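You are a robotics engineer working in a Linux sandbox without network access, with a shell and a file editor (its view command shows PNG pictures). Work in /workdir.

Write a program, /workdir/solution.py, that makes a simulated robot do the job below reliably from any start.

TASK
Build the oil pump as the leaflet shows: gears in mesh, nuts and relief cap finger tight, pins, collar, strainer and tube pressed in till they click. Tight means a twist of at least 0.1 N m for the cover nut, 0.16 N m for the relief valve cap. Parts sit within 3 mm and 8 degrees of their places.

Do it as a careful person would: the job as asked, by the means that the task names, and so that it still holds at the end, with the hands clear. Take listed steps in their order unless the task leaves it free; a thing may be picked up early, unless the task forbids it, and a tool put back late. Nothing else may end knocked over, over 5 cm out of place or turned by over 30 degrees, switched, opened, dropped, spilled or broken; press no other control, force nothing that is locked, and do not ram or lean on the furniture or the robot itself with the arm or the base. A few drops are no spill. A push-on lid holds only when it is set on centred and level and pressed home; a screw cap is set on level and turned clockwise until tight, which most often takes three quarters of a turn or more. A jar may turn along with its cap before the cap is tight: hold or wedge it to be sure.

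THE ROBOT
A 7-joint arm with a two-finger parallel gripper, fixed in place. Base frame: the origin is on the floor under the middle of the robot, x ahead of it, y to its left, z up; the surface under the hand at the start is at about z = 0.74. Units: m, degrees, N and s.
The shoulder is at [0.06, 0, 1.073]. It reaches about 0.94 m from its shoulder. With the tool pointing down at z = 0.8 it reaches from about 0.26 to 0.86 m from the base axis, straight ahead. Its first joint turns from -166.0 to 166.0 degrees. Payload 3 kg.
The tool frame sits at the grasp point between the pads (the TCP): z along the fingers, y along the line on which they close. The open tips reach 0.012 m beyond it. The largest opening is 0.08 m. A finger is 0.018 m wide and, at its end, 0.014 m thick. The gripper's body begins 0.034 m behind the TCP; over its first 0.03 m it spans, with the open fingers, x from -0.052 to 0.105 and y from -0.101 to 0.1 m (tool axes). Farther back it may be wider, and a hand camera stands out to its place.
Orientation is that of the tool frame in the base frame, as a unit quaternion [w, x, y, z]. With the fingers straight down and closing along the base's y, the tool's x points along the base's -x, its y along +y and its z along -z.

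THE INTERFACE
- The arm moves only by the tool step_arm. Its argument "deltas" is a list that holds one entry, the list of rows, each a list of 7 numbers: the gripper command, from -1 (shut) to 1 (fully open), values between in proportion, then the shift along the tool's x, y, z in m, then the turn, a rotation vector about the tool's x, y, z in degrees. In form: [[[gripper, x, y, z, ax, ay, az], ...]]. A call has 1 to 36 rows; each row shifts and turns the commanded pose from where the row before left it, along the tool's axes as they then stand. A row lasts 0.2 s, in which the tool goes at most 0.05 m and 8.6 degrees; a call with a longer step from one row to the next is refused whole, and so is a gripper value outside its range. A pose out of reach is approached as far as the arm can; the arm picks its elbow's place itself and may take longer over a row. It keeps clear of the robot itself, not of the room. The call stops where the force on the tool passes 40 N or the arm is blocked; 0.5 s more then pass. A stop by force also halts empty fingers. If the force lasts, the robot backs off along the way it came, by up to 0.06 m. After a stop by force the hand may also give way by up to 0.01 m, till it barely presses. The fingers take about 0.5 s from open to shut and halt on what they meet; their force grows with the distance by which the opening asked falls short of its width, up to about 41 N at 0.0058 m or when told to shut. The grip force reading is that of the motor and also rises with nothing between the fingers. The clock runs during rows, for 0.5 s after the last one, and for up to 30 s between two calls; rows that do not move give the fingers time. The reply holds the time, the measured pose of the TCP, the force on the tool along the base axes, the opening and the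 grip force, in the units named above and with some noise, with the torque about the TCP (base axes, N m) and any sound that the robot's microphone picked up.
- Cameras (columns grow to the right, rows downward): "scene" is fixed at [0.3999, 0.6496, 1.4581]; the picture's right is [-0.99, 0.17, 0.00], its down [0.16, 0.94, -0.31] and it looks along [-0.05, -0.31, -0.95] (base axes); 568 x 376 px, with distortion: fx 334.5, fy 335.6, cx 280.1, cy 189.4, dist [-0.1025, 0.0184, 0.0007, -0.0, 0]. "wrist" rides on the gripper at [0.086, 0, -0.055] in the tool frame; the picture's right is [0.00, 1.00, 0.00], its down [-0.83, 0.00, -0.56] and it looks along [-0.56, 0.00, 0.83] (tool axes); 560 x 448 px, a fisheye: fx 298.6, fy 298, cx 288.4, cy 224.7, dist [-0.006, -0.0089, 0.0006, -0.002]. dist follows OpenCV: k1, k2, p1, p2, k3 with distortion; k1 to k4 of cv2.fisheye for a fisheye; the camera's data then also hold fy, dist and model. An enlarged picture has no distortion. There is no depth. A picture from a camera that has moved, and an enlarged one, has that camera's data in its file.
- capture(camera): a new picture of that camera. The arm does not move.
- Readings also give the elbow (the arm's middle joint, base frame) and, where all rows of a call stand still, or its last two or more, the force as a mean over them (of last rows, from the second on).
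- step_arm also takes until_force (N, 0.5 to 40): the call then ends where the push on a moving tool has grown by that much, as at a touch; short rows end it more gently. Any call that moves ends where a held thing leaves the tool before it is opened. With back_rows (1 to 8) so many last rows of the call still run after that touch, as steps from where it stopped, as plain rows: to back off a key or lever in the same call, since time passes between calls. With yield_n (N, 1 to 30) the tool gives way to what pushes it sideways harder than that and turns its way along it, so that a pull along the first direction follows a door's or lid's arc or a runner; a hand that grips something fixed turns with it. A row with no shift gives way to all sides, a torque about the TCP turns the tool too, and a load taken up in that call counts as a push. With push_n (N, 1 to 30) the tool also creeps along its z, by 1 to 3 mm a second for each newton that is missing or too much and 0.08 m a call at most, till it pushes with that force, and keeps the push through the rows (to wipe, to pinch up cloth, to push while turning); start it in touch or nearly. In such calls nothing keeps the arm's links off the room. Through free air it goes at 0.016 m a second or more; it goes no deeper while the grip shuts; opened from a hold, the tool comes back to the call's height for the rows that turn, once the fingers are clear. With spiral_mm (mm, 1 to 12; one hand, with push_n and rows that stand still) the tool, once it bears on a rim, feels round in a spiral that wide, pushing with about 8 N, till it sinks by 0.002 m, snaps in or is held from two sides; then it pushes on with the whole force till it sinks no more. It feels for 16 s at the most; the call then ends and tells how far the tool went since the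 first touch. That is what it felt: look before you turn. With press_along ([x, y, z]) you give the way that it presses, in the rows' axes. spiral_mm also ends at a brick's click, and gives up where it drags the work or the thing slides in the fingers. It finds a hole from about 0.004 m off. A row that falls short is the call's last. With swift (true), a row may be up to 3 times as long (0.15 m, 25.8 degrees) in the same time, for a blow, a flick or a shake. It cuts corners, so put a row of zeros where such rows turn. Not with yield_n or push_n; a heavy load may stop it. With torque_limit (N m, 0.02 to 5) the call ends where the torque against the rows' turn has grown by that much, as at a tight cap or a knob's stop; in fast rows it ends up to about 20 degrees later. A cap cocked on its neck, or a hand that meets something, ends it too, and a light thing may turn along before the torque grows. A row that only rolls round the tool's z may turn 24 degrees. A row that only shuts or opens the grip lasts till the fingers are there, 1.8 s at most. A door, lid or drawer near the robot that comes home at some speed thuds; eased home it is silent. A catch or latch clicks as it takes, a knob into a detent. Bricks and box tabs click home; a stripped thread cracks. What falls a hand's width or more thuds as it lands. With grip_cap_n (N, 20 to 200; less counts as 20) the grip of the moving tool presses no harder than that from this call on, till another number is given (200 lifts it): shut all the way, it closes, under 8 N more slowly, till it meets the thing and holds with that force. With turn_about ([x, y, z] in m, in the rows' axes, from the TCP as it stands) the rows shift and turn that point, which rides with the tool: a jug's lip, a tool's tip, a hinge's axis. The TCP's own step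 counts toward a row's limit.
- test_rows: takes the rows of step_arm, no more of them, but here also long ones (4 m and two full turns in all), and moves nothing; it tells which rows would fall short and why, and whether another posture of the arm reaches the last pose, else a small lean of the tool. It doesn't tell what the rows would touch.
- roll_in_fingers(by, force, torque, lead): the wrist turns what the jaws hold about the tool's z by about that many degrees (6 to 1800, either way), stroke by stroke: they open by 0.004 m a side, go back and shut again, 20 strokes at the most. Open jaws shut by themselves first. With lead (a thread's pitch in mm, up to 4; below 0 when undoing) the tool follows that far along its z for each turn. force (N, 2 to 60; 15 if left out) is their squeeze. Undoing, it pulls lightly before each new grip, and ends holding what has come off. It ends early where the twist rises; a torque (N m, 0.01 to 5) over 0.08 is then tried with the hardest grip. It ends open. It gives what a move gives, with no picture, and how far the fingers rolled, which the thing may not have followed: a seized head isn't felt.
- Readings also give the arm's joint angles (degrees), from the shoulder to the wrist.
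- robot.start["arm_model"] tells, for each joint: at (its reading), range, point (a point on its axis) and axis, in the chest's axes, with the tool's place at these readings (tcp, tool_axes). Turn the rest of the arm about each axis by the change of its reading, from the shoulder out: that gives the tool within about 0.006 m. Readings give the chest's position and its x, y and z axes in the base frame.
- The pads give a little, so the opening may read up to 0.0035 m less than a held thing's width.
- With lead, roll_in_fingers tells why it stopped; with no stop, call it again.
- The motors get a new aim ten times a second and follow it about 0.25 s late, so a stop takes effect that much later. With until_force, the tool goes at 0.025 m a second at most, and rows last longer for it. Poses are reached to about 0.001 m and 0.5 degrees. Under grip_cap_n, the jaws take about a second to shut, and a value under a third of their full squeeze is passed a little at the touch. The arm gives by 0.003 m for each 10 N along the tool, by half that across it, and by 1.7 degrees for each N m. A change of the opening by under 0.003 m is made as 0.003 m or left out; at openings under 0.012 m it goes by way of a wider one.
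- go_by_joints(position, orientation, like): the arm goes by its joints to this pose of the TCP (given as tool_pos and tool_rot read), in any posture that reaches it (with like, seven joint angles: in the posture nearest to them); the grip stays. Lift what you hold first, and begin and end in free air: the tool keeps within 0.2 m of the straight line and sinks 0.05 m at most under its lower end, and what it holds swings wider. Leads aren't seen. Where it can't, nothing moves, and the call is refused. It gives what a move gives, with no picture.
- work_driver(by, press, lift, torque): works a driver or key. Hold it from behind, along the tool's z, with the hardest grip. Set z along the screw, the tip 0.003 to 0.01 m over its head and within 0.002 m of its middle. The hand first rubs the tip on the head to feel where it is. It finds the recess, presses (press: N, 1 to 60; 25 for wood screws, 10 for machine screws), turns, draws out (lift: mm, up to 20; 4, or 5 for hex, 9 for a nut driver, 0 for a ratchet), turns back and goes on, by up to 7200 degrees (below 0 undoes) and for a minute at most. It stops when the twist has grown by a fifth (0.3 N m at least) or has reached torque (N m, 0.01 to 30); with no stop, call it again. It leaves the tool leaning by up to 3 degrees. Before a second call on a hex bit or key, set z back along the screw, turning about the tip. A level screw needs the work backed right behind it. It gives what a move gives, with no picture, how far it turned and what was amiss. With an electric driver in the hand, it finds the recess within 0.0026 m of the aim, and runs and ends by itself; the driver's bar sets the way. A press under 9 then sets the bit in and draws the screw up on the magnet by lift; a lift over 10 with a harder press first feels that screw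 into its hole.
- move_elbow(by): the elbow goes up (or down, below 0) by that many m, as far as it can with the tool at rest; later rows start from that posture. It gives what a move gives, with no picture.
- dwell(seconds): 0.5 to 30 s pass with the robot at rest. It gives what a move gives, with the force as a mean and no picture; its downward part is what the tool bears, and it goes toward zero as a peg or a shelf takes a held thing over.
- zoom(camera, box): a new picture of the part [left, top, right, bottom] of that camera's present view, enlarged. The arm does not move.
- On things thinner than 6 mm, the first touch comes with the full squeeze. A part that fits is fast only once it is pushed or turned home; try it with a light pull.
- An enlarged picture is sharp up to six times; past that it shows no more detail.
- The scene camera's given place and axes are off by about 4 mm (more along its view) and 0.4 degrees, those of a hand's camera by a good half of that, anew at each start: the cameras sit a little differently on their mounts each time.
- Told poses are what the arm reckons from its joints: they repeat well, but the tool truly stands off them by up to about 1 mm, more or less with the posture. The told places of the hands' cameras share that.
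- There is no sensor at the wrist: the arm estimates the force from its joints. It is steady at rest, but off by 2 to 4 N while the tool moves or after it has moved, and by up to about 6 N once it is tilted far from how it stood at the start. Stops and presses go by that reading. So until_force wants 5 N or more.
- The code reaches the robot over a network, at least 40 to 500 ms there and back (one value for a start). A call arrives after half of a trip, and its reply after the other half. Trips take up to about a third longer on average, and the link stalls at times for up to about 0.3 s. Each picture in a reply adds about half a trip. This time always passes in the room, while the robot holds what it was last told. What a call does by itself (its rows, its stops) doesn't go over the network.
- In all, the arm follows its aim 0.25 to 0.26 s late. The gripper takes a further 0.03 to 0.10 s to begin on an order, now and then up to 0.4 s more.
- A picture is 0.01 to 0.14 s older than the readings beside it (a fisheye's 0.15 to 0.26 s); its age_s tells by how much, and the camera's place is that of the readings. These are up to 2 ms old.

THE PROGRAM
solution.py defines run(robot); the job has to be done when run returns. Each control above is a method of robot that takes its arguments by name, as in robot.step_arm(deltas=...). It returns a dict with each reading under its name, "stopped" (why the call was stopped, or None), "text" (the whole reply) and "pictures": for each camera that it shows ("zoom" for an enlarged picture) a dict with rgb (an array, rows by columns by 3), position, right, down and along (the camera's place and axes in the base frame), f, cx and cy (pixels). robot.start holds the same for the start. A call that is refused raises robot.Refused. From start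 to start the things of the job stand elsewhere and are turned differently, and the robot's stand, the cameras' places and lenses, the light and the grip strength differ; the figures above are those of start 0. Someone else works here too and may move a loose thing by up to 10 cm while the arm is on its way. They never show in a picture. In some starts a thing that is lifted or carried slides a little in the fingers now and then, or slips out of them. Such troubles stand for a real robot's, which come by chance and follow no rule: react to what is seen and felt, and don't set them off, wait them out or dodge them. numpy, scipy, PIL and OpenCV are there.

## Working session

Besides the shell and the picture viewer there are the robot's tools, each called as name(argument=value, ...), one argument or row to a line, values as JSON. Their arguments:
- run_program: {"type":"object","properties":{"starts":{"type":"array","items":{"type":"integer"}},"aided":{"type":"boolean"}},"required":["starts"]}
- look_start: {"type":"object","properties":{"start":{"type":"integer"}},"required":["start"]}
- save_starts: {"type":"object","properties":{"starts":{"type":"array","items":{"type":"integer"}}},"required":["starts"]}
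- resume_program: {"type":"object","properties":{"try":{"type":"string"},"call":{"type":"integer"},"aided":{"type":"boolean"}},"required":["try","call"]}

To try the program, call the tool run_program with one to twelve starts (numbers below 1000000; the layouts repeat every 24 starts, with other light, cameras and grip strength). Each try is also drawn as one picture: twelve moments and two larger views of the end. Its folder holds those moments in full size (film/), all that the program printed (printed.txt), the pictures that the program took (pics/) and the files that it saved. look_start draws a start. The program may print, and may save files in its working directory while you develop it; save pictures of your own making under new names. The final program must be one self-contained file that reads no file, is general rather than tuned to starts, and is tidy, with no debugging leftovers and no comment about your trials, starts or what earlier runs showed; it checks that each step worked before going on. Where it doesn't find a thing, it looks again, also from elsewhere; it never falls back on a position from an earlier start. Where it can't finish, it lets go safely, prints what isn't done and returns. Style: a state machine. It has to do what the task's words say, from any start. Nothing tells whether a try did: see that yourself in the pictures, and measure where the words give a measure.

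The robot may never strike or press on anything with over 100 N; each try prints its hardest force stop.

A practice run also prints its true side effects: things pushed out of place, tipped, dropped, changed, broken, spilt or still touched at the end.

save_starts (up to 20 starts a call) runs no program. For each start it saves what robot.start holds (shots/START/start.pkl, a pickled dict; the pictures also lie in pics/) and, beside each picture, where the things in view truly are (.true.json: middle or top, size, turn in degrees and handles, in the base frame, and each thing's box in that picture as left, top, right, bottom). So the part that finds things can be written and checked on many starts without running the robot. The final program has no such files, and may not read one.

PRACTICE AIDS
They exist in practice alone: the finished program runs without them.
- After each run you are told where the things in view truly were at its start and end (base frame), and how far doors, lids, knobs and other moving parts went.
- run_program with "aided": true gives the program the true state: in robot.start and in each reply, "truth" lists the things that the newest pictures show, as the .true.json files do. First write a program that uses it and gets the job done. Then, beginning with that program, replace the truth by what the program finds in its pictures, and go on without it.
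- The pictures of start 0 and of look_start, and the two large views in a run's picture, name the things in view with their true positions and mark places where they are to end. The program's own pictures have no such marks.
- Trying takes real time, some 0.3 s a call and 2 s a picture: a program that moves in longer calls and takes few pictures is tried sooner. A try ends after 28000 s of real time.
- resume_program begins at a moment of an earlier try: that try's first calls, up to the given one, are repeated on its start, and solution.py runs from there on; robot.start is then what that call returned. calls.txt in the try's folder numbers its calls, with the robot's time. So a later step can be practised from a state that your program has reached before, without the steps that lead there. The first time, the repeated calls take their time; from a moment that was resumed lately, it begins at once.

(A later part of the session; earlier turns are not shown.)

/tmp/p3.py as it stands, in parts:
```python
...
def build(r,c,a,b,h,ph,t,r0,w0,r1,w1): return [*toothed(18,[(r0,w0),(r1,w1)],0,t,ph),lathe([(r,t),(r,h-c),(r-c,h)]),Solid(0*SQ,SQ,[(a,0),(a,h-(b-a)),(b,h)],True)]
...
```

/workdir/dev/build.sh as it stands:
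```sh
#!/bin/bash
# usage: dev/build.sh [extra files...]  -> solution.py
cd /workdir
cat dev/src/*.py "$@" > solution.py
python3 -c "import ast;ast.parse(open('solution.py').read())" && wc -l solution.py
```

run_program(
  starts=[0,1,2,7],
  aided=true,
)

```text
start 0: the program ran to its end; ended at 1791 s after 897 calls; force stops 0; side effects: none; picture: runs/025_start0/film.png
truly, at the start (base frame, m): oil pump body middle [0.386, 0.471, 0.774], turned -45.0 degrees; idler gear middle [0.028, 0.671, 0.757], turned -136.0 degrees; drive gear middle [0.273, 0.76, 0.785], turned 156.0 degrees; pump cover middle [0.482, 0.196, 0.753], turned 143.0 degrees; relief plunger middle [0.165, 0.705, 0.759], turned 20.0 degrees; relief spring middle [0.305, 0.382, 0.755], turned 8.0 degrees; drive sprocket middle [0.619, 0.301, 0.756], turned 72.0 degrees; idler spindle middle [0.315, 0.574, 0.751], turned -9.0 degrees; dowel pin middle [0.115, 0.796, 0.746], turned -63.0 degrees; dowel pin middle [0.131, 0.466, 0.746], turned 73.0 degrees; cover nut middle [0.439, 0.308, 0.746], turned 9.0 degrees; cover nut middle [0.773, 0.283, 0.746], turned -158.0 degrees; cover nut middle [0.706, 0.163, 0.746], turned 23.0 degrees; cover nut middle [0.324, 0.276, 0.746], turned -93.0 degrees; relief valve cap middle [0.398, 0.651, 0.752], turned 114.0 degrees; retaining collar middle [0.583, 0.214, 0.746], turned -13.0 degrees
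truly, at the end (base frame, m): oil pump body middle [0.386, 0.471, 0.774], turned -45.0 degrees; drive gear middle [0.371, 0.484, 0.793], turned -179.0 degrees; pump cover middle [0.385, 0.47, 0.797], turned -45.0 degrees; drive sprocket middle [0.371, 0.484, 0.819], turned 91.0 degrees; dowel pin middle [0.346, 0.509, 0.785], turned -163.0 degrees; dowel pin middle [0.424, 0.431, 0.785], turned 163.0 degrees; cover nut middle [0.443, 0.455, 0.8], turned 14.0 degrees; cover nut middle [0.37, 0.528, 0.8], turned -89.0 degrees; cover nut middle [0.401, 0.412, 0.8], turned 17.0 degrees; cover nut middle [0.327, 0.485, 0.8], turned -102.0 degrees; relief valve cap middle [0.416, 0.536, 0.8], turned -6.0 degrees; retaining collar middle [0.371, 0.484, 0.834], turned -13.0 degrees; pickup strainer middle [0.339, 0.423, 0.81], turned -156.0 degrees; outlet tube middle [0.451, 0.501, 0.798], turned -178.0 degrees; pump kit board middle [0.194, 0.647, 0.75], turned -45.0 degrees; pump kit board middle [0.615, 0.318, 0.752], turned -45.0 degrees
GRASP: the fingers missed the pin
The pump is built.

start 1: the program ran to its end; ended at 2067 s after 781 calls; force stops 0; side effects: none; picture: runs/025_start1/film.png
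truly, at the start (base frame, m): oil pump body middle [0.412, 0.535, 0.774], turned 131.0 degrees; idler gear middle [0.092, 0.525, 0.752], turned -40.0 degrees; drive gear middle [0.289, 0.815, 0.785], turned -156.0 degrees; pump cover middle [0.532, 0.187, 0.753], turned -48.0 degrees; relief plunger middle [0.243, 0.368, 0.751], turned 15.0 degrees; relief spring middle [0.038, 0.739, 0.755], turned 97.0 degrees; drive sprocket middle [0.578, 0.286, 0.756], turned -166.0 degrees; idler spindle middle [0.204, 0.592, 0.755], turned 102.0 degrees; dowel pin middle [0.211, 0.688, 0.754], turned -177.0 degrees; dowel pin middle [0.115, 0.815, 0.746], turned 14.0 degrees; cover nut middle [0.307, 0.425, 0.746], turned 68.0 degrees; cover nut middle [0.425, 0.216, 0.746], turned 156.0 degrees; cover nut middle [0.57, 0.442, 0.754], turned 163.0 degrees; relief valve cap middle [0.03, 0.644, 0.757], turned -28.0 degrees; retaining collar middle [0.53, 0.423, 0.754], turned -161.0 degrees; pickup strainer middle [0.692, 0.161, 0.76], turned 55.0 degrees
truly, at the end (base frame, m): oil pump body middle [0.412, 0.535, 0.774], turned 130.0 degrees; drive gear middle [0.426, 0.52, 0.793], turned 133.0 degrees; pump cover middle [0.413, 0.535, 0.797], turned 130.0 degrees; drive sprocket middle [0.426, 0.521, 0.819], turned -137.0 degrees; dowel pin middle [0.448, 0.493, 0.785], turned 132.0 degrees; dowel pin middle [0.377, 0.577, 0.785], turned -180.0 degrees; cover nut middle [0.356, 0.555, 0.8], turned -167.0 degrees; cover nut middle [0.469, 0.515, 0.8], turned 11.0 degrees; cover nut middle [0.402, 0.594, 0.8], turned -124.0 degrees; cover nut middle [0.423, 0.476, 0.8], turned 143.0 degrees; relief valve cap middle [0.377, 0.472, 0.8], turned 108.0 degrees; retaining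 collar middle [0.426, 0.52, 0.834], turned -37.0 degrees; pickup strainer middle [0.463, 0.578, 0.81], turned 87.0 degrees; outlet tube middle [0.345, 0.51, 0.798], turned -50.0 degrees; leaflet middle [0.643, 0.71, 0.873], turned -49.0 degrees; pump kit board middle [0.194, 0.647, 0.75], turned -45.0 degrees
The pump is built.

start 2: the program ran to its end; ended at 2020 s after 921 calls; force stops 1, the hardest at 40 N; side effects: none; picture: runs/025_start2/film.png
truly, at the start (base frame, m): oil pump body middle [0.525, 0.478, 0.774], turned -65.0 degrees; idler gear middle [0.356, 0.564, 0.76], turned 19.0 degrees; drive gear middle [0.451, 0.698, 0.759], turned 103.0 degrees; pump cover middle [0.616, 0.132, 0.753], turned -81.0 degrees; relief plunger middle [0.414, 0.749, 0.751], turned -165.0 degrees; relief spring middle [0.452, 0.245, 0.755], turned 82.0 degrees; drive sprocket middle [0.852, 0.343, 0.748], turned -152.0 degrees; idler spindle middle [0.257, 0.419, 0.747], turned 73.0 degrees; dowel pin middle [0.18, 0.493, 0.746], turned -14.0 degrees; dowel pin middle [0.156, 0.567, 0.746], turned 145.0 degrees; cover nut middle [0.785, 0.263, 0.754], turned 115.0 degrees; cover nut middle [0.377, 0.421, 0.746], turned 82.0 degrees; cover nut middle [0.51, 0.249, 0.746], turned -128.0 degrees; cover nut middle [0.75, 0.09, 0.746], turned 138.0 degrees; relief valve cap middle [0.095, 0.638, 0.752], turned 171.0 degrees; retaining collar middle [0.607, 0.354, 0.751], turned 9.0 degrees
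truly, at the end (base frame, m): oil pump body middle [0.525, 0.478, 0.774], turned -65.0 degrees; drive gear middle [0.515, 0.495, 0.793], turned 43.0 degrees; pump cover middle [0.524, 0.477, 0.797], turned -65.0 degrees; drive sprocket middle [0.516, 0.495, 0.819], turned -137.0 degrees; dowel pin middle [0.547, 0.427, 0.785], turned 143.0 degrees; dowel pin middle [0.5, 0.527, 0.785], turned 11.0 degrees; cover nut middle [0.529, 0.537, 0.8], turned 161.0 degrees; cover nut middle [0.573, 0.443, 0.8], turned 40.0 degrees; cover nut middle [0.474, 0.511, 0.8], turned -126.0 degrees; cover nut middle [0.519, 0.417, 0.8], turned 129.0 degrees; relief valve cap middle [0.575, 0.529, 0.8], turned 0.0 degrees; retaining collar middle [0.515, 0.495, 0.834], turned -3.0 degrees; pickup strainer middle [0.464, 0.449, 0.81], turned 136.0 degrees; outlet tube middle [0.596, 0.484, 0.798], turned -94.0 degrees; pump kit board middle [0.301, 0.612, 0.75], turned -45.0 degrees; leaflet middle [0.741, 0.642, 0.873], turned -47.0 degrees
GRASP: the fingers missed the pin
GRASP: the drive gear slipped out of the fingers
APPROACH: there is no clear way for the arm
The pump is built.

start 7: the program ran to its end; ended at 2176 s after 872 calls; force stops 0; side effects: none; picture: runs/025_start7/film.png
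truly, at the start (base frame, m): oil pump body middle [0.4, 0.505, 0.774], turned -144.0 degrees; idler gear middle [0.003, 0.756, 0.752], turned -67.0 degrees; drive gear middle [0.293, 0.63, 0.793], turned 154.0 degrees; pump cover middle [0.426, 0.201, 0.753], turned -144.0 degrees; relief plunger middle [0.102, 0.459, 0.751], turned -125.0 degrees; relief spring middle [0.234, 0.424, 0.755], turned -122.0 degrees; drive sprocket middle [0.476, 0.105, 0.748], turned -132.0 degrees; idler spindle middle [0.166, 0.564, 0.755], turned -1.0 degrees; dowel pin middle [0.229, 0.768, 0.746], turned -122.0 degrees; dowel pin middle [0.118, 0.407, 0.746], turned -76.0 degrees; cover nut middle [0.38, 0.278, 0.746], turned 9.0 degrees; cover nut middle [0.331, 0.378, 0.746], turned 66.0 degrees; cover nut middle [0.629, 0.421, 0.746], turned -25.0 degrees; relief valve cap middle [0.235, 0.352, 0.752], turned 87.0 degrees; retaining collar middle [0.585, 0.243, 0.754], turned -42.0 degrees; pickup strainer middle [0.704, 0.099, 0.76], turned 82.0 degrees
truly, at the end (base frame, m): oil pump body middle [0.4, 0.505, 0.774], turned -144.0 degrees; drive gear middle [0.416, 0.517, 0.793], turned 136.0 degrees; pump cover middle [0.4, 0.506, 0.797], turned -144.0 degrees; drive sprocket middle [0.416, 0.518, 0.819], turned -43.0 degrees; dowel pin middle [0.355, 0.473, 0.785], turned 64.0 degrees; cover nut middle [0.424, 0.56, 0.8], turned 31.0 degrees; cover nut middle [0.375, 0.451, 0.8], turned 100.0 degrees; cover nut middle [0.34, 0.499, 0.8], turned -44.0 degrees; cover nut middle [0.459, 0.511, 0.8], turned 3.0 degrees; relief valve cap middle [0.46, 0.465, 0.8], turned -46.0 degrees; retaining collar middle [0.416, 0.517, 0.834], turned -53.0 degrees; pickup strainer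 middle [0.361, 0.559, 0.81], turned 131.0 degrees; outlet tube middle [0.419, 0.436, 0.798], turned 174.0 degrees; pump kit board middle [0.159, 0.612, 0.75], turned -45.0 degrees; leaflet middle [0.623, 0.68, 0.873], turned -56.0 degrees; pump kit board middle [0.58, 0.283, 0.752], turned -45.0 degrees
ALIGN: the arm was stopped on its way
GRASP: the fingers missed the collar
The pump is built.
```

```bash
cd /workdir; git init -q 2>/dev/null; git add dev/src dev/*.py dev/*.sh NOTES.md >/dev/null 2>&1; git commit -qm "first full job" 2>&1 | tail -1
for n in 0 1 2 7; do tail -1 runs/025_start$n/log.txt; done; grep -v "^ sight\|^ inspect" runs/025_start0/log.txt | cut -c1-260 | head -230
```

```text
bash: line 135: git: command not found
END fitted 17 real 3237 cpu 117
END fitted 17 real 3655 cpu 106
END fitted 17 real 3495 cpu 117
END fitted 17 real 4090 cpu 114
[65 t79] step 0 survey -> CHOOSE cpu 45.4 
      idler gear q0.71 at [ 28.2 671.6 757.5] lean 12.7
      drive gear q0.66 at [273.1 760.6 785.5] lean 0.4
      cover q0.85 at [482.  195.8 753.5] lean 0.5
      sprocket q0.73 at [619.5 301.7 757.1] lean 0.2
      tube q0.83 at [511.2 529.3 752.1] lean 93.5
      strainer q0.91 at [732.1 510.6 760.7] lean 76.2
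      pin q0.73 at [115.  797.  746.5] lean 90.3
      pin q0.62 at [131.8 466.6 746.6] lean 90.3
      spindle q0.81 at [315.2 575.  751.9] lean 79.6
      nut q0.84 at [323.7 276.  746.2] lean 0.2
      nut q0.83 at [773.6 283.6 746.3] lean 0.4
      nut q0.82 at [706.4 163.8 746.2] lean 0.2
      nut q0.82 at [438.9 308.8 746.2] lean 0.2
      plunger q0.83 at [165.2 705.7 759.5] lean 0.0
      spring q0.89 at [304.6 382.7 755. ] lean 0.3
      cap q0.89 at [398.5 652.5 752.7] lean 0.5
      collar q0.80 at [583.3 214.6 746.5] lean 0.1
      missing []
[65 t79] step 0 choose -> APPROACH cpu 1.3 pin q0.62 at [131.8 466.6 746.6] lean 90.3 STAND joints [  58.   29.   16.  135.   56.   28. -142.]
[68 t112] step 0 approach -> GRASP cpu 0.5 
[75 t120] step 0 grasp -> SET_DOWN cpu 0.4 
[87 t135] step 0 set_down -> CHOOSE cpu 0.5 
[87 t135] step 0 choose -> APPROACH cpu 0.1 pin q1.00 at [206.1 440.7 751.5] lean 0.2 FIT joints [ 72.  25.   0. 142.   0.  13.  37.]
[91 t139] step 0 approach -> GRASP cpu 0.4 
[98 t147] step 0 grasp -> ALIGN cpu 0.4 
 body True [ 0.02 -0.15  0.  ] -0.05 support 0.89
[106 t156] step 0 align -> INSERT cpu 0.8 
   [108 t159.3] step_arm 8 {'until_force': 6} p [424.2 431.4 803.6] F [1.4 0.9 0.8] M [0.08 0.17 0.  ] w 10.4 g 41 stopped in row 7: the force on the tool changed by as much as was asked; the commanded pos 
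   [109 t167.8] step_arm 8 {'push_n': 20, 'spiral_mm': 3, 'press_along': [-0.00892743680901669, 0.010020102242265539, 0.9999099451566004]} p [424.2 432.  797.5] F [ 0.8 -0.6  9.9] M [0.12 0.07 0.  ] w 10.6 g 41 stopped in row 8: it sank and bears again, or is 
 inserted pin to 33.7 at [-0.09  0.8 ]
[113 t172] step 0 insert -> CHECK cpu 0.0 
 measure pin q 0.56 [54.87  0.04 34.75] home 34 yaw 0.3 truth [424. 432. 785.] yaw 163.0 tilt 3 {'foot_top_z': [0.774, 0.796]}
 measure pin q 0.47 [55.   -0.   35.36] home 34 yaw 0.1 truth [424. 432. 785.] yaw 163.0 tilt 3 {'foot_top_z': [0.774, 0.796]}
 measure pin q 0.87 [54.98 -0.02 39.27] home 34 yaw 0.5 truth [424. 432. 785.] yaw 163.0 tilt 3 {'foot_top_z': [0.774, 0.796]}
[122 t180] step 0 check -> PRESS cpu 0.8 
[137 t196] step 0 press -> CHECK cpu 0.0 
 measure pin q 0.92 [55.08  0.13 34.46] home 34 yaw 0.3 truth [424. 431. 785.] yaw 163.0 tilt 1 {'foot_top_z': [0.774, 0.796]}
[139 t198] step 0 check -> PRESS cpu 0.3 
   [143 t202.7] step_arm 5 {'until_force': 6} p [424.1 430.8 808.2] F [2.  0.  1.2] M [-0.02  0.2  -0.11] w 0.0 g 31 stopped in row 5: the force on the tool changed by as much as was asked; the commanded pos 
[154 t214] step 0 press -> CHECK cpu 0.1 
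 measure pin q 0.92 [55.02  0.05 34.57] home 34 yaw 0.4 truth [424. 431. 785.] yaw 163.0 tilt 1 {'foot_top_z': [0.774, 0.796]}
[156 t215] step 0 check -> PRESS cpu 0.3 
   [160 t219.5] step_arm 5 {'until_force': 6} p [424.4 431.3 808. ] F [1.  0.2 1.6] M [-0.14  0.14  0.15] w 0.0 g 23 stopped in row 5: the force on the tool changed by as much as was asked; the commanded pos 
[170 t229] step 0 press -> CHECK cpu 0.0 
 measure pin q 0.94 [54.96 -0.08 33.9 ] home 34 yaw 0.3 truth [424. 431. 785.] yaw 163.0 tilt 0 {'foot_top_z': [0.774, 0.796]}
[172 t230] step 1 check -> CHOOSE cpu 0.3 
[172 t230] step 1 choose -> APPROACH cpu 0.6 pin q0.73 at [115.  797.  746.5] lean 90.3 STAND joints [ 98.  67. -11.  65. -29.  39.  88.]
[176 t237] step 1 approach -> GRASP cpu 0.5 
[182 t245] grasp TROUBLE the fingers missed the pin
[184 t248] step 1 recover -> CHOOSE cpu 0.0 
[184 t248] step 1 choose -> APPROACH cpu 0.2 pin q0.73 at [114.4 796.7 746.6] lean 89.7 STAND joints [ 98.  67. -11.  65. -29.  39.  88.]
[187 t250] step 1 approach -> SEARCH cpu 0.3 
[248 t314] step 1 search -> CHOOSE cpu 5.3 
      idler gear q0.71 at [ 28.2 671.6 757.5] lean 12.7
      drive gear q0.66 at [273.1 760.6 785.5] lean 0.4
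      cover q0.85 at [482.  195.8 753.5] lean 0.5
      sprocket q0.73 at [619.5 301.7 757.1] lean 0.2
      tube q0.83 at [511.2 529.3 752.1] lean 93.5
      strainer q0.91 at [732.1 510.6 760.7] lean 76.2
      spindle q0.81 at [315.2 575.  751.9] lean 79.6
      nut q0.84 at [323.7 276.  746.2] lean 0.2
      nut q0.83 at [773.6 283.6 746.3] lean 0.4
      nut q0.82 at [706.4 163.8 746.2] lean 0.2
      nut q0.82 at [438.9 308.8 746.2] lean 0.2
      plunger q0.83 at [165.2 705.7 759.5] lean 0.0
      spring q0.89 at [304.6 382.7 755. ] lean 0.3
      cap q0.89 at [398.5 652.5 752.7] lean 0.5
      collar q0.80 at [583.3 214.6 746.5] lean 0.1
      pin q0.78 at [164.7 815.  746.7] lean 90.2
      missing []
[248 t314] step 1 choose -> APPROACH cpu 0.1 pin q0.78 at [164.7 815.  746.7] lean 90.2 SHIFT joints [ 79.  71.   5.  55.  12.  39. -46.]
[252 t322] step 1 approach -> GRASP cpu 0.4 
[259 t330] step 1 grasp -> SET_DOWN cpu 0.4 
[270 t344] step 1 set_down -> CHOOSE cpu 0.7 
[270 t344] step 1 choose -> APPROACH cpu 0.3 pin q1.00 at [139.1 490.  746.7] lean 90.1 STAND joints [  78.   36.    1.  115.    5.   53. -172.]
[274 t348] step 1 approach -> GRASP cpu 0.5 
[281 t355] step 1 grasp -> SET_DOWN cpu 0.4 
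[292 t370] step 1 set_down -> CHOOSE cpu 0.5 
[292 t370] step 1 choose -> APPROACH cpu 0.1 pin q1.00 at [139.2 490.5 751.5] lean 0.4 FIT joints [ 81.  27.   0. 136.   0.  17.  66.]
[296 t375] step 1 approach -> GRASP cpu 0.4 
[303 t382] step 1 grasp -> ALIGN cpu 0.4 
 body True [0.01 0.17 0.  ] 0.10 support 0.84
[311 t391] step 1 align -> INSERT cpu 0.8 
   [313 t394.1] step_arm 8 {'until_force': 6} p [347.1 509.3 805.1] F [ 0.4 -0.8  3.2] M [-0.04  0.04  0.01] w 10.6 g 41 stopped in row 6: the force on the tool changed by as much as was asked; the commanded pos 
   [314 t402.9] step_arm 8 {'push_n': 20, 'spiral_mm': 3, 'press_along': [-0.01351110791084869, -0.0036683008006656546, 0.9999019919633411]} p [347.2 509.7 798.3] F [-0.2 -1.3 10.6] M [ 0.   -0.1  -0.08] w 10.6 g 40 stopped in row 8: it sank and bears again, o
 inserted pin to 34.1 at [-0.03  0.25]
[318 t407] step 1 insert -> CHECK cpu 0.0 
 measure pin q 0.90 [-55.22   0.06  34.87] home 34 yaw 1.2 truth [347. 509. 785.] yaw -163.0 tilt 2 {'foot_top_z': [0.774, 0.796]}
[320 t408] step 2 check -> CHOOSE cpu 0.3 
[320 t408] step 2 choose -> APPROACH cpu 0.5 spindle q0.81 at [315.2 575.  751.9] lean 79.6 STAND joints [ 76.  67.  -4.  58. -19.  93. -28.]
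[324 t413] step 2 approach -> GRASP cpu 0.7 
[331 t421] step 2 grasp -> SET_DOWN cpu 0.7 
   [340 t433.3] step_arm 6 {'until_force': 5} p [220.8 417.8 789.8] F [1.8 0.1 2.2] M [-0.18  0.22  0.43] w 12.4 g 41 stopped in row 6: the force on the tool changed by as much as was asked; the commanded pos 
[342 t436] step 2 set_down -> CHOOSE cpu 0.8 
[342 t436] step 2 choose -> APPROACH cpu 0.1 spindle q1.00 at [214.6 424.2 765.5] lean 0.4 FIT joints [ 70.  19.  -0. 145.   0.  16. -80.]
[346 t440] step 2 approach -> GRASP cpu 0.4 
[353 t448] step 2 grasp -> ALIGN cpu 0.7 
 body True [-0.12 -0.05  0.  ] -0.04 support 0.83
[362 t458] step 2 align -> INSERT cpu 0.8 
 inserted spindle to 7.3 at [-0.32 -0.09]
[367 t464] step 2 insert -> PRESS cpu 0.0 
   [371 t469.1] step_arm 5 {'until_force': 6} p [399.8 456.4 809.4] F [ 0.6 -0.6 -0.2] M [-0.01  0.16 -0.05] w 0.0 g 31 stopped in row 5: the force on the tool changed by as much as was asked; the commanded pos 
   [374 t472.0] step_arm 2 {} p [399.9 457.1 808.2] F [-2.2 -4.  17.1] M [-0.08  0.38  0.01] w 0.0 g 32  {'heard': 'snap'}
[377 t475] step 2 press -> CHECK cpu 0.0 
 measure spindle q 0.86 [19.99  0.06  6.03] home 6 yaw -0.7 truth [400. 456. 771.] yaw -27.0 tilt 180 {'foot_top_z': [0.746, 0.796]}
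[379 t476] step 3 check -> CHOOSE cpu 0.3 
[379 t476] step 3 choose -> APPROACH cpu 0.4 idler gear q0.71 at [ 28.2 671.6 757.5] lean 12.7 STAND joints [ 92.  48.   1.  92.   2.  43. -61.]
[383 t480] step 3 approach -> GRASP cpu 0.5 
[390 t489] step 3 grasp -> SET_DOWN cpu 0.8 
[400 t500] step 3 set_down -> CHOOSE cpu 0.7 
[400 t500] step 3 choose -> APPROACH cpu 0.1 idler gear q1.00 at [  3.  697.  752.7] lean 0.1 FIT joints [ 95.  51.   0.  88.  -0.  41. -49.]
[404 t503] step 3 approach -> GRASP cpu 0.5 
[411 t512] step 3 grasp -> ALIGN cpu 0.8 
 body True [0.13 0.05 0.  ] 0.02 support 0.81
[419 t522] step 3 align -> INSERT cpu 1.2 
 inserted idler gear to 28.5 at [-0.06  0.4 ]
[424 t530] step 3 insert -> CHECK cpu 0.0 
 measure idler gear q 0.92 [19.99 -0.23 18.07] home 18.0 yaw 8.4 truth [400. 456. 771.] yaw -145.0 tilt 0 {'foot_top_z': [0.758, 0.783]}
[426 t531] step 4 check -> CHOOSE cpu 0.4 
[426 t531] step 4 choose -> APPROACH cpu 0.3 drive gear q0.66 at [273.1 760.6 785.5] lean 0.4 FIT joints [ 74.  68.   0.  50.  -0.  62. -13.]
[430 t537] step 4 approach -> GRASP cpu 0.4 
[437 t545] step 4 grasp -> ALIGN cpu 0.7 
 body True [ 0.08 -0.04  0.  ] -0.01 support 0.84
[445 t555] step 4 align -> INSERT cpu 1.1 
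 inserted drive gear to 8.5 at [ 0.37 -0.08]
[450 t563] step 4 insert -> CHECK cpu 0.0 
 measure drive gear q 0.76 [-20.05  -0.13   8.01] home 7.7 yaw 9.7 truth [371. 484. 793.] yaw -179.0 tilt 0 {'foot_top_z': [0.748, 0.838]}
[452 t564] step 5 check -> CHOOSE cpu 0.5 
[452 t564] step 5 choose -> APPROACH cpu 0.3 cover q0.85 at [482.  195.8 753.5] lean 0.5 FIT joints [  25.   24.    0.  142.    0.   14. -118.]
[456 t569] step 5 approach -> GRASP cpu 0.4 
[463 t577] step 5 grasp -> ALIGN cpu 0.7 
 body True [-0.17 -0.09  0.  ] -0.00 support 0.88
[471 t590] step 5 align -> INSERT cpu 1.0 
   [473 t593.5] step_arm 30 {'until_force': 6} p [385.7 470.3 851.9] F [ 1.6  0.  -1.9] M [0.   0.15 0.04] w 27.8 g 41 stopped in row 11: the force on the tool changed by as much as was asked; the commanded po 
   [474 t601.2] step_arm 8 {'push_n': 8, 'spiral_mm': 3, 'press_along': [0.0018499519012505673, -0.0007599802405137466, 0.9999980000519986]} p [385.2 469.4 810.7] F [0.  0.  2.6] M [-0.03  0.02  0.  ] w 27.8 g 41 stopped in row 8: it sank and bears again, or i
 inserted cover to 44.1 at [ 0.29 -0.85]
[478 t605] step 5 insert -> CHECK cpu 0.1 
 measure cover q 0.79 [-0.09 -0.3  44.24] home 43.8 yaw 0.3 truth [385. 470. 797.] yaw -45.0 tilt 0 {'foot_top_z': [0.784, 0.81]}
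[480 t606] step 6 check -> CHOOSE cpu 0.5 
[480 t606] step 6 choose -> APPROACH cpu 0.3 nut q0.82 at [438.9 308.8 746.2] lean 0.2 FIT joints [ 39.  28.   0. 137.   0.  15.  57.]
[484 t611] step 6 approach -> GRASP cpu 0.4 
[491 t618] step 6 grasp -> ALIGN cpu 0.4 
 body True [0.07 0.01 0.  ] -0.02 support 0.78
[499 t626] step 6 align -> INSERT cpu 0.9 
   [501 t629.5] step_arm 8 {'until_force': 6} p [443.3 454.5 816.4] F [0.1 0.1 1.4] M [ 0.02  0.11 -0.04] w 12.4 g 41 stopped in row 8: the force on the tool changed by as much as was asked; the commanded pos 
 inserted nut to 61.5 at [0.53 0.5 ]
[501 t630] step 6 insert -> SCREW cpu 0.0 
   [504 t698.6] roll_in_fingers  {'by': 1800.0, 'force': 18, 'torque': 0.15, 'lead': 1.25} p [443.3 454.6 812.7] F [1.4 0.2 0. ] M [ 0.05  0.13 -0.12] w 21.6 g 0  {'fingers rolled': 1160.0, 'strokes': 7}
   [505 t772.1] roll_in_fingers  {'by': 1594.599210957821, 'force': 18, 'torque': 0.15, 'lead': 1.25} p [443.3 454.3 809.5] F [ 1.7 -0.2  0.2] M [ 0.04  0.21 -0.06] w 21.6 g 0 the twist at the wrist rose to the torque asked for {'fingers rolled': 1006.0, 'stro
   [506 t782.7] roll_in_fingers  {'by': 588.599210957821, 'force': 18, 'torque': 0.15, 'lead': 1.25} p [443.4 454.4 809.5] F [ 0.8 -0.6  0.4] M [ 0.1   0.04 -0.02] w 21.6 g 0 the twist at the wrist rose to the torque asked for {'fingers rolled': 1.0, 'strokes'
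[507 t784] step 6 screw -> CHECK cpu 0.2 
 measure nut q 0.93 [51.7  30.03 53.95] home 53.8 yaw -1.6 truth [443. 455. 800.] yaw 14.0 tilt 0 {'foot_top_z': [0.794, 0.806]}
[509 t785] step 7 check -> CHOOSE cpu 0.3 
[509 t785] step 7 choose -> APPROACH cpu 0.3 nut q0.84 at [323.7 276.  746.2] lean 0.2 FIT joints [ 46.  20.   0. 156.   0.   4. -10.]
[513 t790] step 7 approach -> GRASP cpu 0.3 
[520 t797] step 7 grasp -> ALIGN cpu 0.5 
 body True [-0.06 -0.05 -0.  ] -0.01 support 0.84
[528 t806] step 7 align -> INSERT cpu 0.9 
   [530 t808.8] step_arm 8 {'until_force': 6} p [327.4 485.6 815.6] F [ 1.2 -0.3  1.6] M [0.02 0.09 0.05] w 12.4 g 42 stopped in row 8: the force on the tool changed by as much as was asked; the commanded pos 
 inserted nut to 61.3 at [-0.01  0.  ]
[530 t809] step 7 insert -> SCREW cpu 0.0 
   [533 t871.1] roll_in_fingers  {'by': 1800.0, 'force': 18, 'torque': 0.15, 'lead': 1.25} p [327.4 485.1 814. ] F [-0.5  1.  -0.3] M [-0.13 -0.03 -0.02] w 21.6 g 0  {'fingers rolled': 1040.0, 'strokes': 7}
   [534 t938.6] roll_in_fingers  {'by': 1646.7793514596806, 'force': 18, 'torque': 0.15, 'lead': 1.25} p [327.1 485.7 812.6] F [ 1.  -0.1  0.2] M [ 0.14  0.12 -0.05] w 21.6 g 0  {'fingers rolled': 1080.0, 'strokes': 7}
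   [535 t958.8] roll_in_fingers  {'by': 566.7793514596806, 'force': 18, 'torque': 0.15, 'lead': 1.25} p [327.5 485.4 812.8] F [1. 0. 0.] M [-0.07  0.16 -0.01] w 21.4 g 0 the twist at the wrist rose to the torque asked for {'fingers rolled': 42.0, 'strokes': 2}
   [536 t969.3] roll_in_fingers  {'by': 524.7793514596806, 'force': 18, 'torque': 0.15, 'lead': 1.25} p [327.4 485.5 812.9] F [ 0.5 -1.   0.7] M [ 0.06  0.11 -0.03] w 21.5 g 0 the twist at the wrist rose to the torque asked for {'fingers rolled': 2.0, 'strokes
[537 t971] step 7 screw -> CHECK cpu 0.2 
 measure nut q 0.97 [-52.08 -30.12  53.64] home 53.8 yaw 2.7 truth [327. 486. 800.] yaw -102.0 tilt 0 {'foot_top_z': [0.794, 0.806]}
[539 t972] step 8 check -> CHOOSE cpu 0.3 
[539 t972] step 8 choose -> APPROACH cpu 0.3 nut q0.83 at [773.6 283.6 746.3] lean 0.4 FIT joints [22. 66.  0. 60. -0. 53. 26.]
[543 t978] step 8 approach -> GRASP cpu 0.4 
[550 t986] step 8 grasp -> ALIGN cpu 0.5 
 body True [-0.13 -0.11  0.  ] 0.09 support 0.82
[558 t996] step 8 align -> INSERT cpu 0.7 
   [560 t999.5] step_arm 8 {'until_force': 6} p [369.6 527.7 815.6] F [1.3 0.4 1.4] M [-0.06  0.    0.18] w 12.4 g 41 stopped in row 8: the force on the tool changed by as much as was asked; the commanded pos 
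 inserted nut to 61.4 at [-0.24  0.3 ]
[560 t1000] step 8 insert -> SCREW cpu 0.0 
   [563 t1060.0] roll_in_fingers  {'by': 1800.0, 'force': 18, 'torque': 0.15, 'lead': 1.25} p [369.5 527.9 813.6] F [0.3 0.2 0.6] M [-0.08  0.2   0.  ] w 21.6 g 0  {'fingers rolled': 1050.0, 'strokes': 7}
   [564 t1127.4] roll_in_fingers  {'by': 1686.8176345741144, 'force': 18, 'torque': 0.15, 'lead': 1.25} p [369.5 528.2 809.8] F [1.1 0.7 0.6] M [-0.16  0.09 -0.12] w 21.6 g 0  {'fingers rolled': 1080.0, 'strokes': 7}
   [565 t1147.2] roll_in_fingers  {'by': 606.8176345741144, 'force': 18, 'torque': 0.15, 'lead': 1.25} p [369.5 527.7 809.7] F [0.4 1.1 0.8] M [-0.23 -0.05 -0.03] w 21.6 g 0 the twist at the wrist rose to the torque asked for {'fingers rolled': 32.0, 'strokes'
   [566 t1158.0] roll_in_fingers  {'by': 574.8176345741144, 'force': 18, 'torque': 0.15, 'lead': 1.25} p [369.4 527.5 809.7] F [ 0.7 -0.5  1.7] M [-0.15  0.09  0.11] w 21.7 g 0 the twist at the wrist rose to the torque asked for {'fingers rolled': 2.0, 'stroke
[567 t1159] step 8 screw -> CHECK cpu 0.2 
 measure nut q 0.97 [-52.05  29.82  53.54] home 53.8 yaw 16.0 truth [369. 528. 800.] yaw -89.0 tilt 0 {'foot_top_z': [0.794, 0.806]}
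[569 t1160] step 9 check -> CHOOSE cpu 0.3 
[569 t1160] step 9 choose -> APPROACH cpu 0.3 nut q0.82 at [706.4 163.8 746.2] lean 0.2 FIT joints [ 14.  47.   0.  97.   0.  36. -35.]
[573 t1166] step 9 approach -> GRASP cpu 0.3 
[580 t1174] step 9 grasp -> ALIGN cpu 0.5 
 body True [-0.01  0.09 -0.  ] 0.02 support 0.83
[588 t1182] step 9 align -> INSERT cpu 0.8 
   [590 t1185.2] step_arm 8 {'until_force': 6} p [400.9 411.8 816.1] F [0.5 1.6 2.2] M [-0.18  0.08  0.14] w 12.4 g 41 stopped in row 8: the force on the tool changed by as much as was asked; the commanded pos 
 inserted nut to 61.2 at [-0.29  0.01]
[590 t1185] step 9 insert -> SCREW cpu 0.0 
   [593 t1247.2] roll_in_fingers  {'by': 1800.0, 'force': 18, 'torque': 0.15, 'lead': 1.25} p [401.  412.3 813.8] F [1.9 0.7 1.6] M [-0.11  0.18  0.02] w 21.6 g 0  {'fingers rolled': 1050.0, 'strokes': 7}
   [594 t1315.1] roll_in_fingers  {'by': 1634.0863112282482, 'force': 18, 'torque': 0.15, 'lead': 1.25} p [401.  411.9 810.8] F [ 1.4 -0.   1.2] M [-0.16  0.18 -0.02] w 21.6 g 0  {'fingers rolled': 1080.0, 'strokes': 7}
   [595 t1335.5] roll_in_fingers  {'by': 554.0863112282482, 'force': 18, 'torque': 0.15, 'lead': 1.25} p [400.8 412.1 811.1] F [1.9 0.2 1.1] M [-0.05  0.14 -0.11] w 21.6 g 0 the twist at the wrist rose to the torque asked for {'fingers rolled': 31.0, 'strokes'
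   [596 t1346.1] roll_in_fingers  {'by': 523.0863112282482, 'force': 18, 'torque': 0.15, 'lead': 1.25} p [400.7 412.2 811.2] F [1.5 1.1 0.4] M [-0.14  0.17 -0.01] w 21.6 g 0 the twist at the wrist rose to the torque asked for {'fingers rolled': 2.0, 'strokes':
[597 t1348] step 9 screw -> CHECK cpu 0.3 
 measure nut q 0.95 [ 51.94 -30.1   53.68] home 53.8 yaw 1.2 truth [401. 412. 800.] yaw 16.0 tilt 0 {'foot_top_z': [0.794, 0.806]}
[599 t1348] step 10 check -> CHOOSE cpu 0.3 
[599 t1348] step 10 choose -> APPROACH cpu 0.3 plunger q0.83 at [165.2 705.7 759.5] lean 0.0 FIT joints [ 82.  52.   0.  84.  -0.  44. -16.]
[604 t1354] step 10 approach -> GRASP cpu 0.4 
[611 t1361] step 10 grasp -> ALIGN cpu 0.6 
 body True [-0.1  -0.03  0.  ] 0.08 support 0.66
[620 t1370] step 10 align -> INSERT cpu 1.0 
 inserted plunger to 46.8 at [-0.13 -0.24]
[625 t1376] step 10 insert -> CHECK cpu 0.0 
 measure plunger q 0.37 [-25.    67.99  41.6 ] home 14 yaw 0.1 truth [415. 536. 765.] yaw -22.0 tilt 0 {'foot_top_z': [0.754, 0.776]}
[627 t1378] step 11 check -> CHOOSE cpu 0.3 
[627 t1378] step 11 choose -> APPROACH cpu 0.1 spring q0.89 at [304.6 382.7 755. ] lean 0.3 FIT joints [ 57.  23.   0. 144.   0.  13. -22.]
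[631 t1382] step 11 approach -> GRASP cpu 0.4 
[638 t1389] step 11 grasp -> ALIGN cpu 0.5 
 body True [-0.05 -0.35  0.  ] -0.03 support 0.74
[647 t1398] step 11 align -> INSERT cpu 1.0 
   [649 t1401.3] step_arm 12 {'until_force': 6} p [416.2 533.8 827.5] F [ 2.  -0.2  1.9] M [ 0.    0.3  -0.09] w 12.7 g 41 stopped in row 6: the force on the tool changed by as much as was asked; the commanded pos 
   [650 t1409.1] step_arm 8 {'push_n': 8, 'spiral_mm': 3, 'press_along': [-0.05549227372184598, 0.01590498249350889, 0.9983324291482578]} p [416.2 536.5 810.4] F [1.6 0.7 7.9] M [0.03 0.25 0.04] w 12.7 g 41 stopped in row 8: it sank and bears again, or is held
 inserted spring to 38.6 at [-2.19  1.38]
[652 t1411] step 11 insert -> CHECK cpu 0.0 
 measure spring q 0.57 [-24.99  68.05  35.99] home 36 yaw -0.9 truth [416. 536. 791.] yaw 61.0 tilt 0 {'foot_top_z': [0.776, 0.806]}
 measure spring q 0.71 [-25.    68.05  39.51] home 36 yaw 0.6 truth [416. 536. 791.] yaw 61.0 tilt 0 {'foot_top_z': [0.776, 0.806]}
 measure spring q 0.80 [-25.01  67.98  33.21] home 36 yaw -0.4 truth [416. 536. 791.] yaw 61.0 tilt 0 {'foot_top_z': [0.776, 0.806]}
[660 t1418] step 12 check -> CHOOSE cpu 0.9 
[660 t1418] step 12 choose -> APPROACH cpu 0.1 cap q0.89 at [398.5 652.5 752.7] lean 0.5 FIT joints [ 63.  58.   0.  75.  -0.  47. -21.]
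[663 t1423] step 12 approach -> GRASP cpu 0.4 
[670 t1431] step 12 grasp -> ALIGN cpu 0.6 
 body True [ 0.11  0.12 -0.  ] -0.01 support 0.70
[680 t1441] step 12 align -> INSERT cpu 1.0 
   [682 t1445.1] step_arm 10 {'until_force': 6} p [415.7 536.  811.8] F [ 1.3 -0.5  2.3] M [0.   0.2  0.11] w 29.8 g 42 stopped in row 10: the force on the tool changed by as much as was asked; the commanded po 
 inserted cap to 53.7 at [-0.51  0.11]
[682 t1445] step 12 insert -> SCREW cpu 0.0 
   [685 t1510.2] roll_in_fingers  {'by': 1800.0, 'force': 18, 'torque': 0.25, 'lead': 1.5} p [415.6 535.8 811.2] F [1.  0.9 2.7] M [-0.22  0.09 -0.08] w 45.8 g 0  {'fingers rolled': 1030.0, 'strokes': 7}
```

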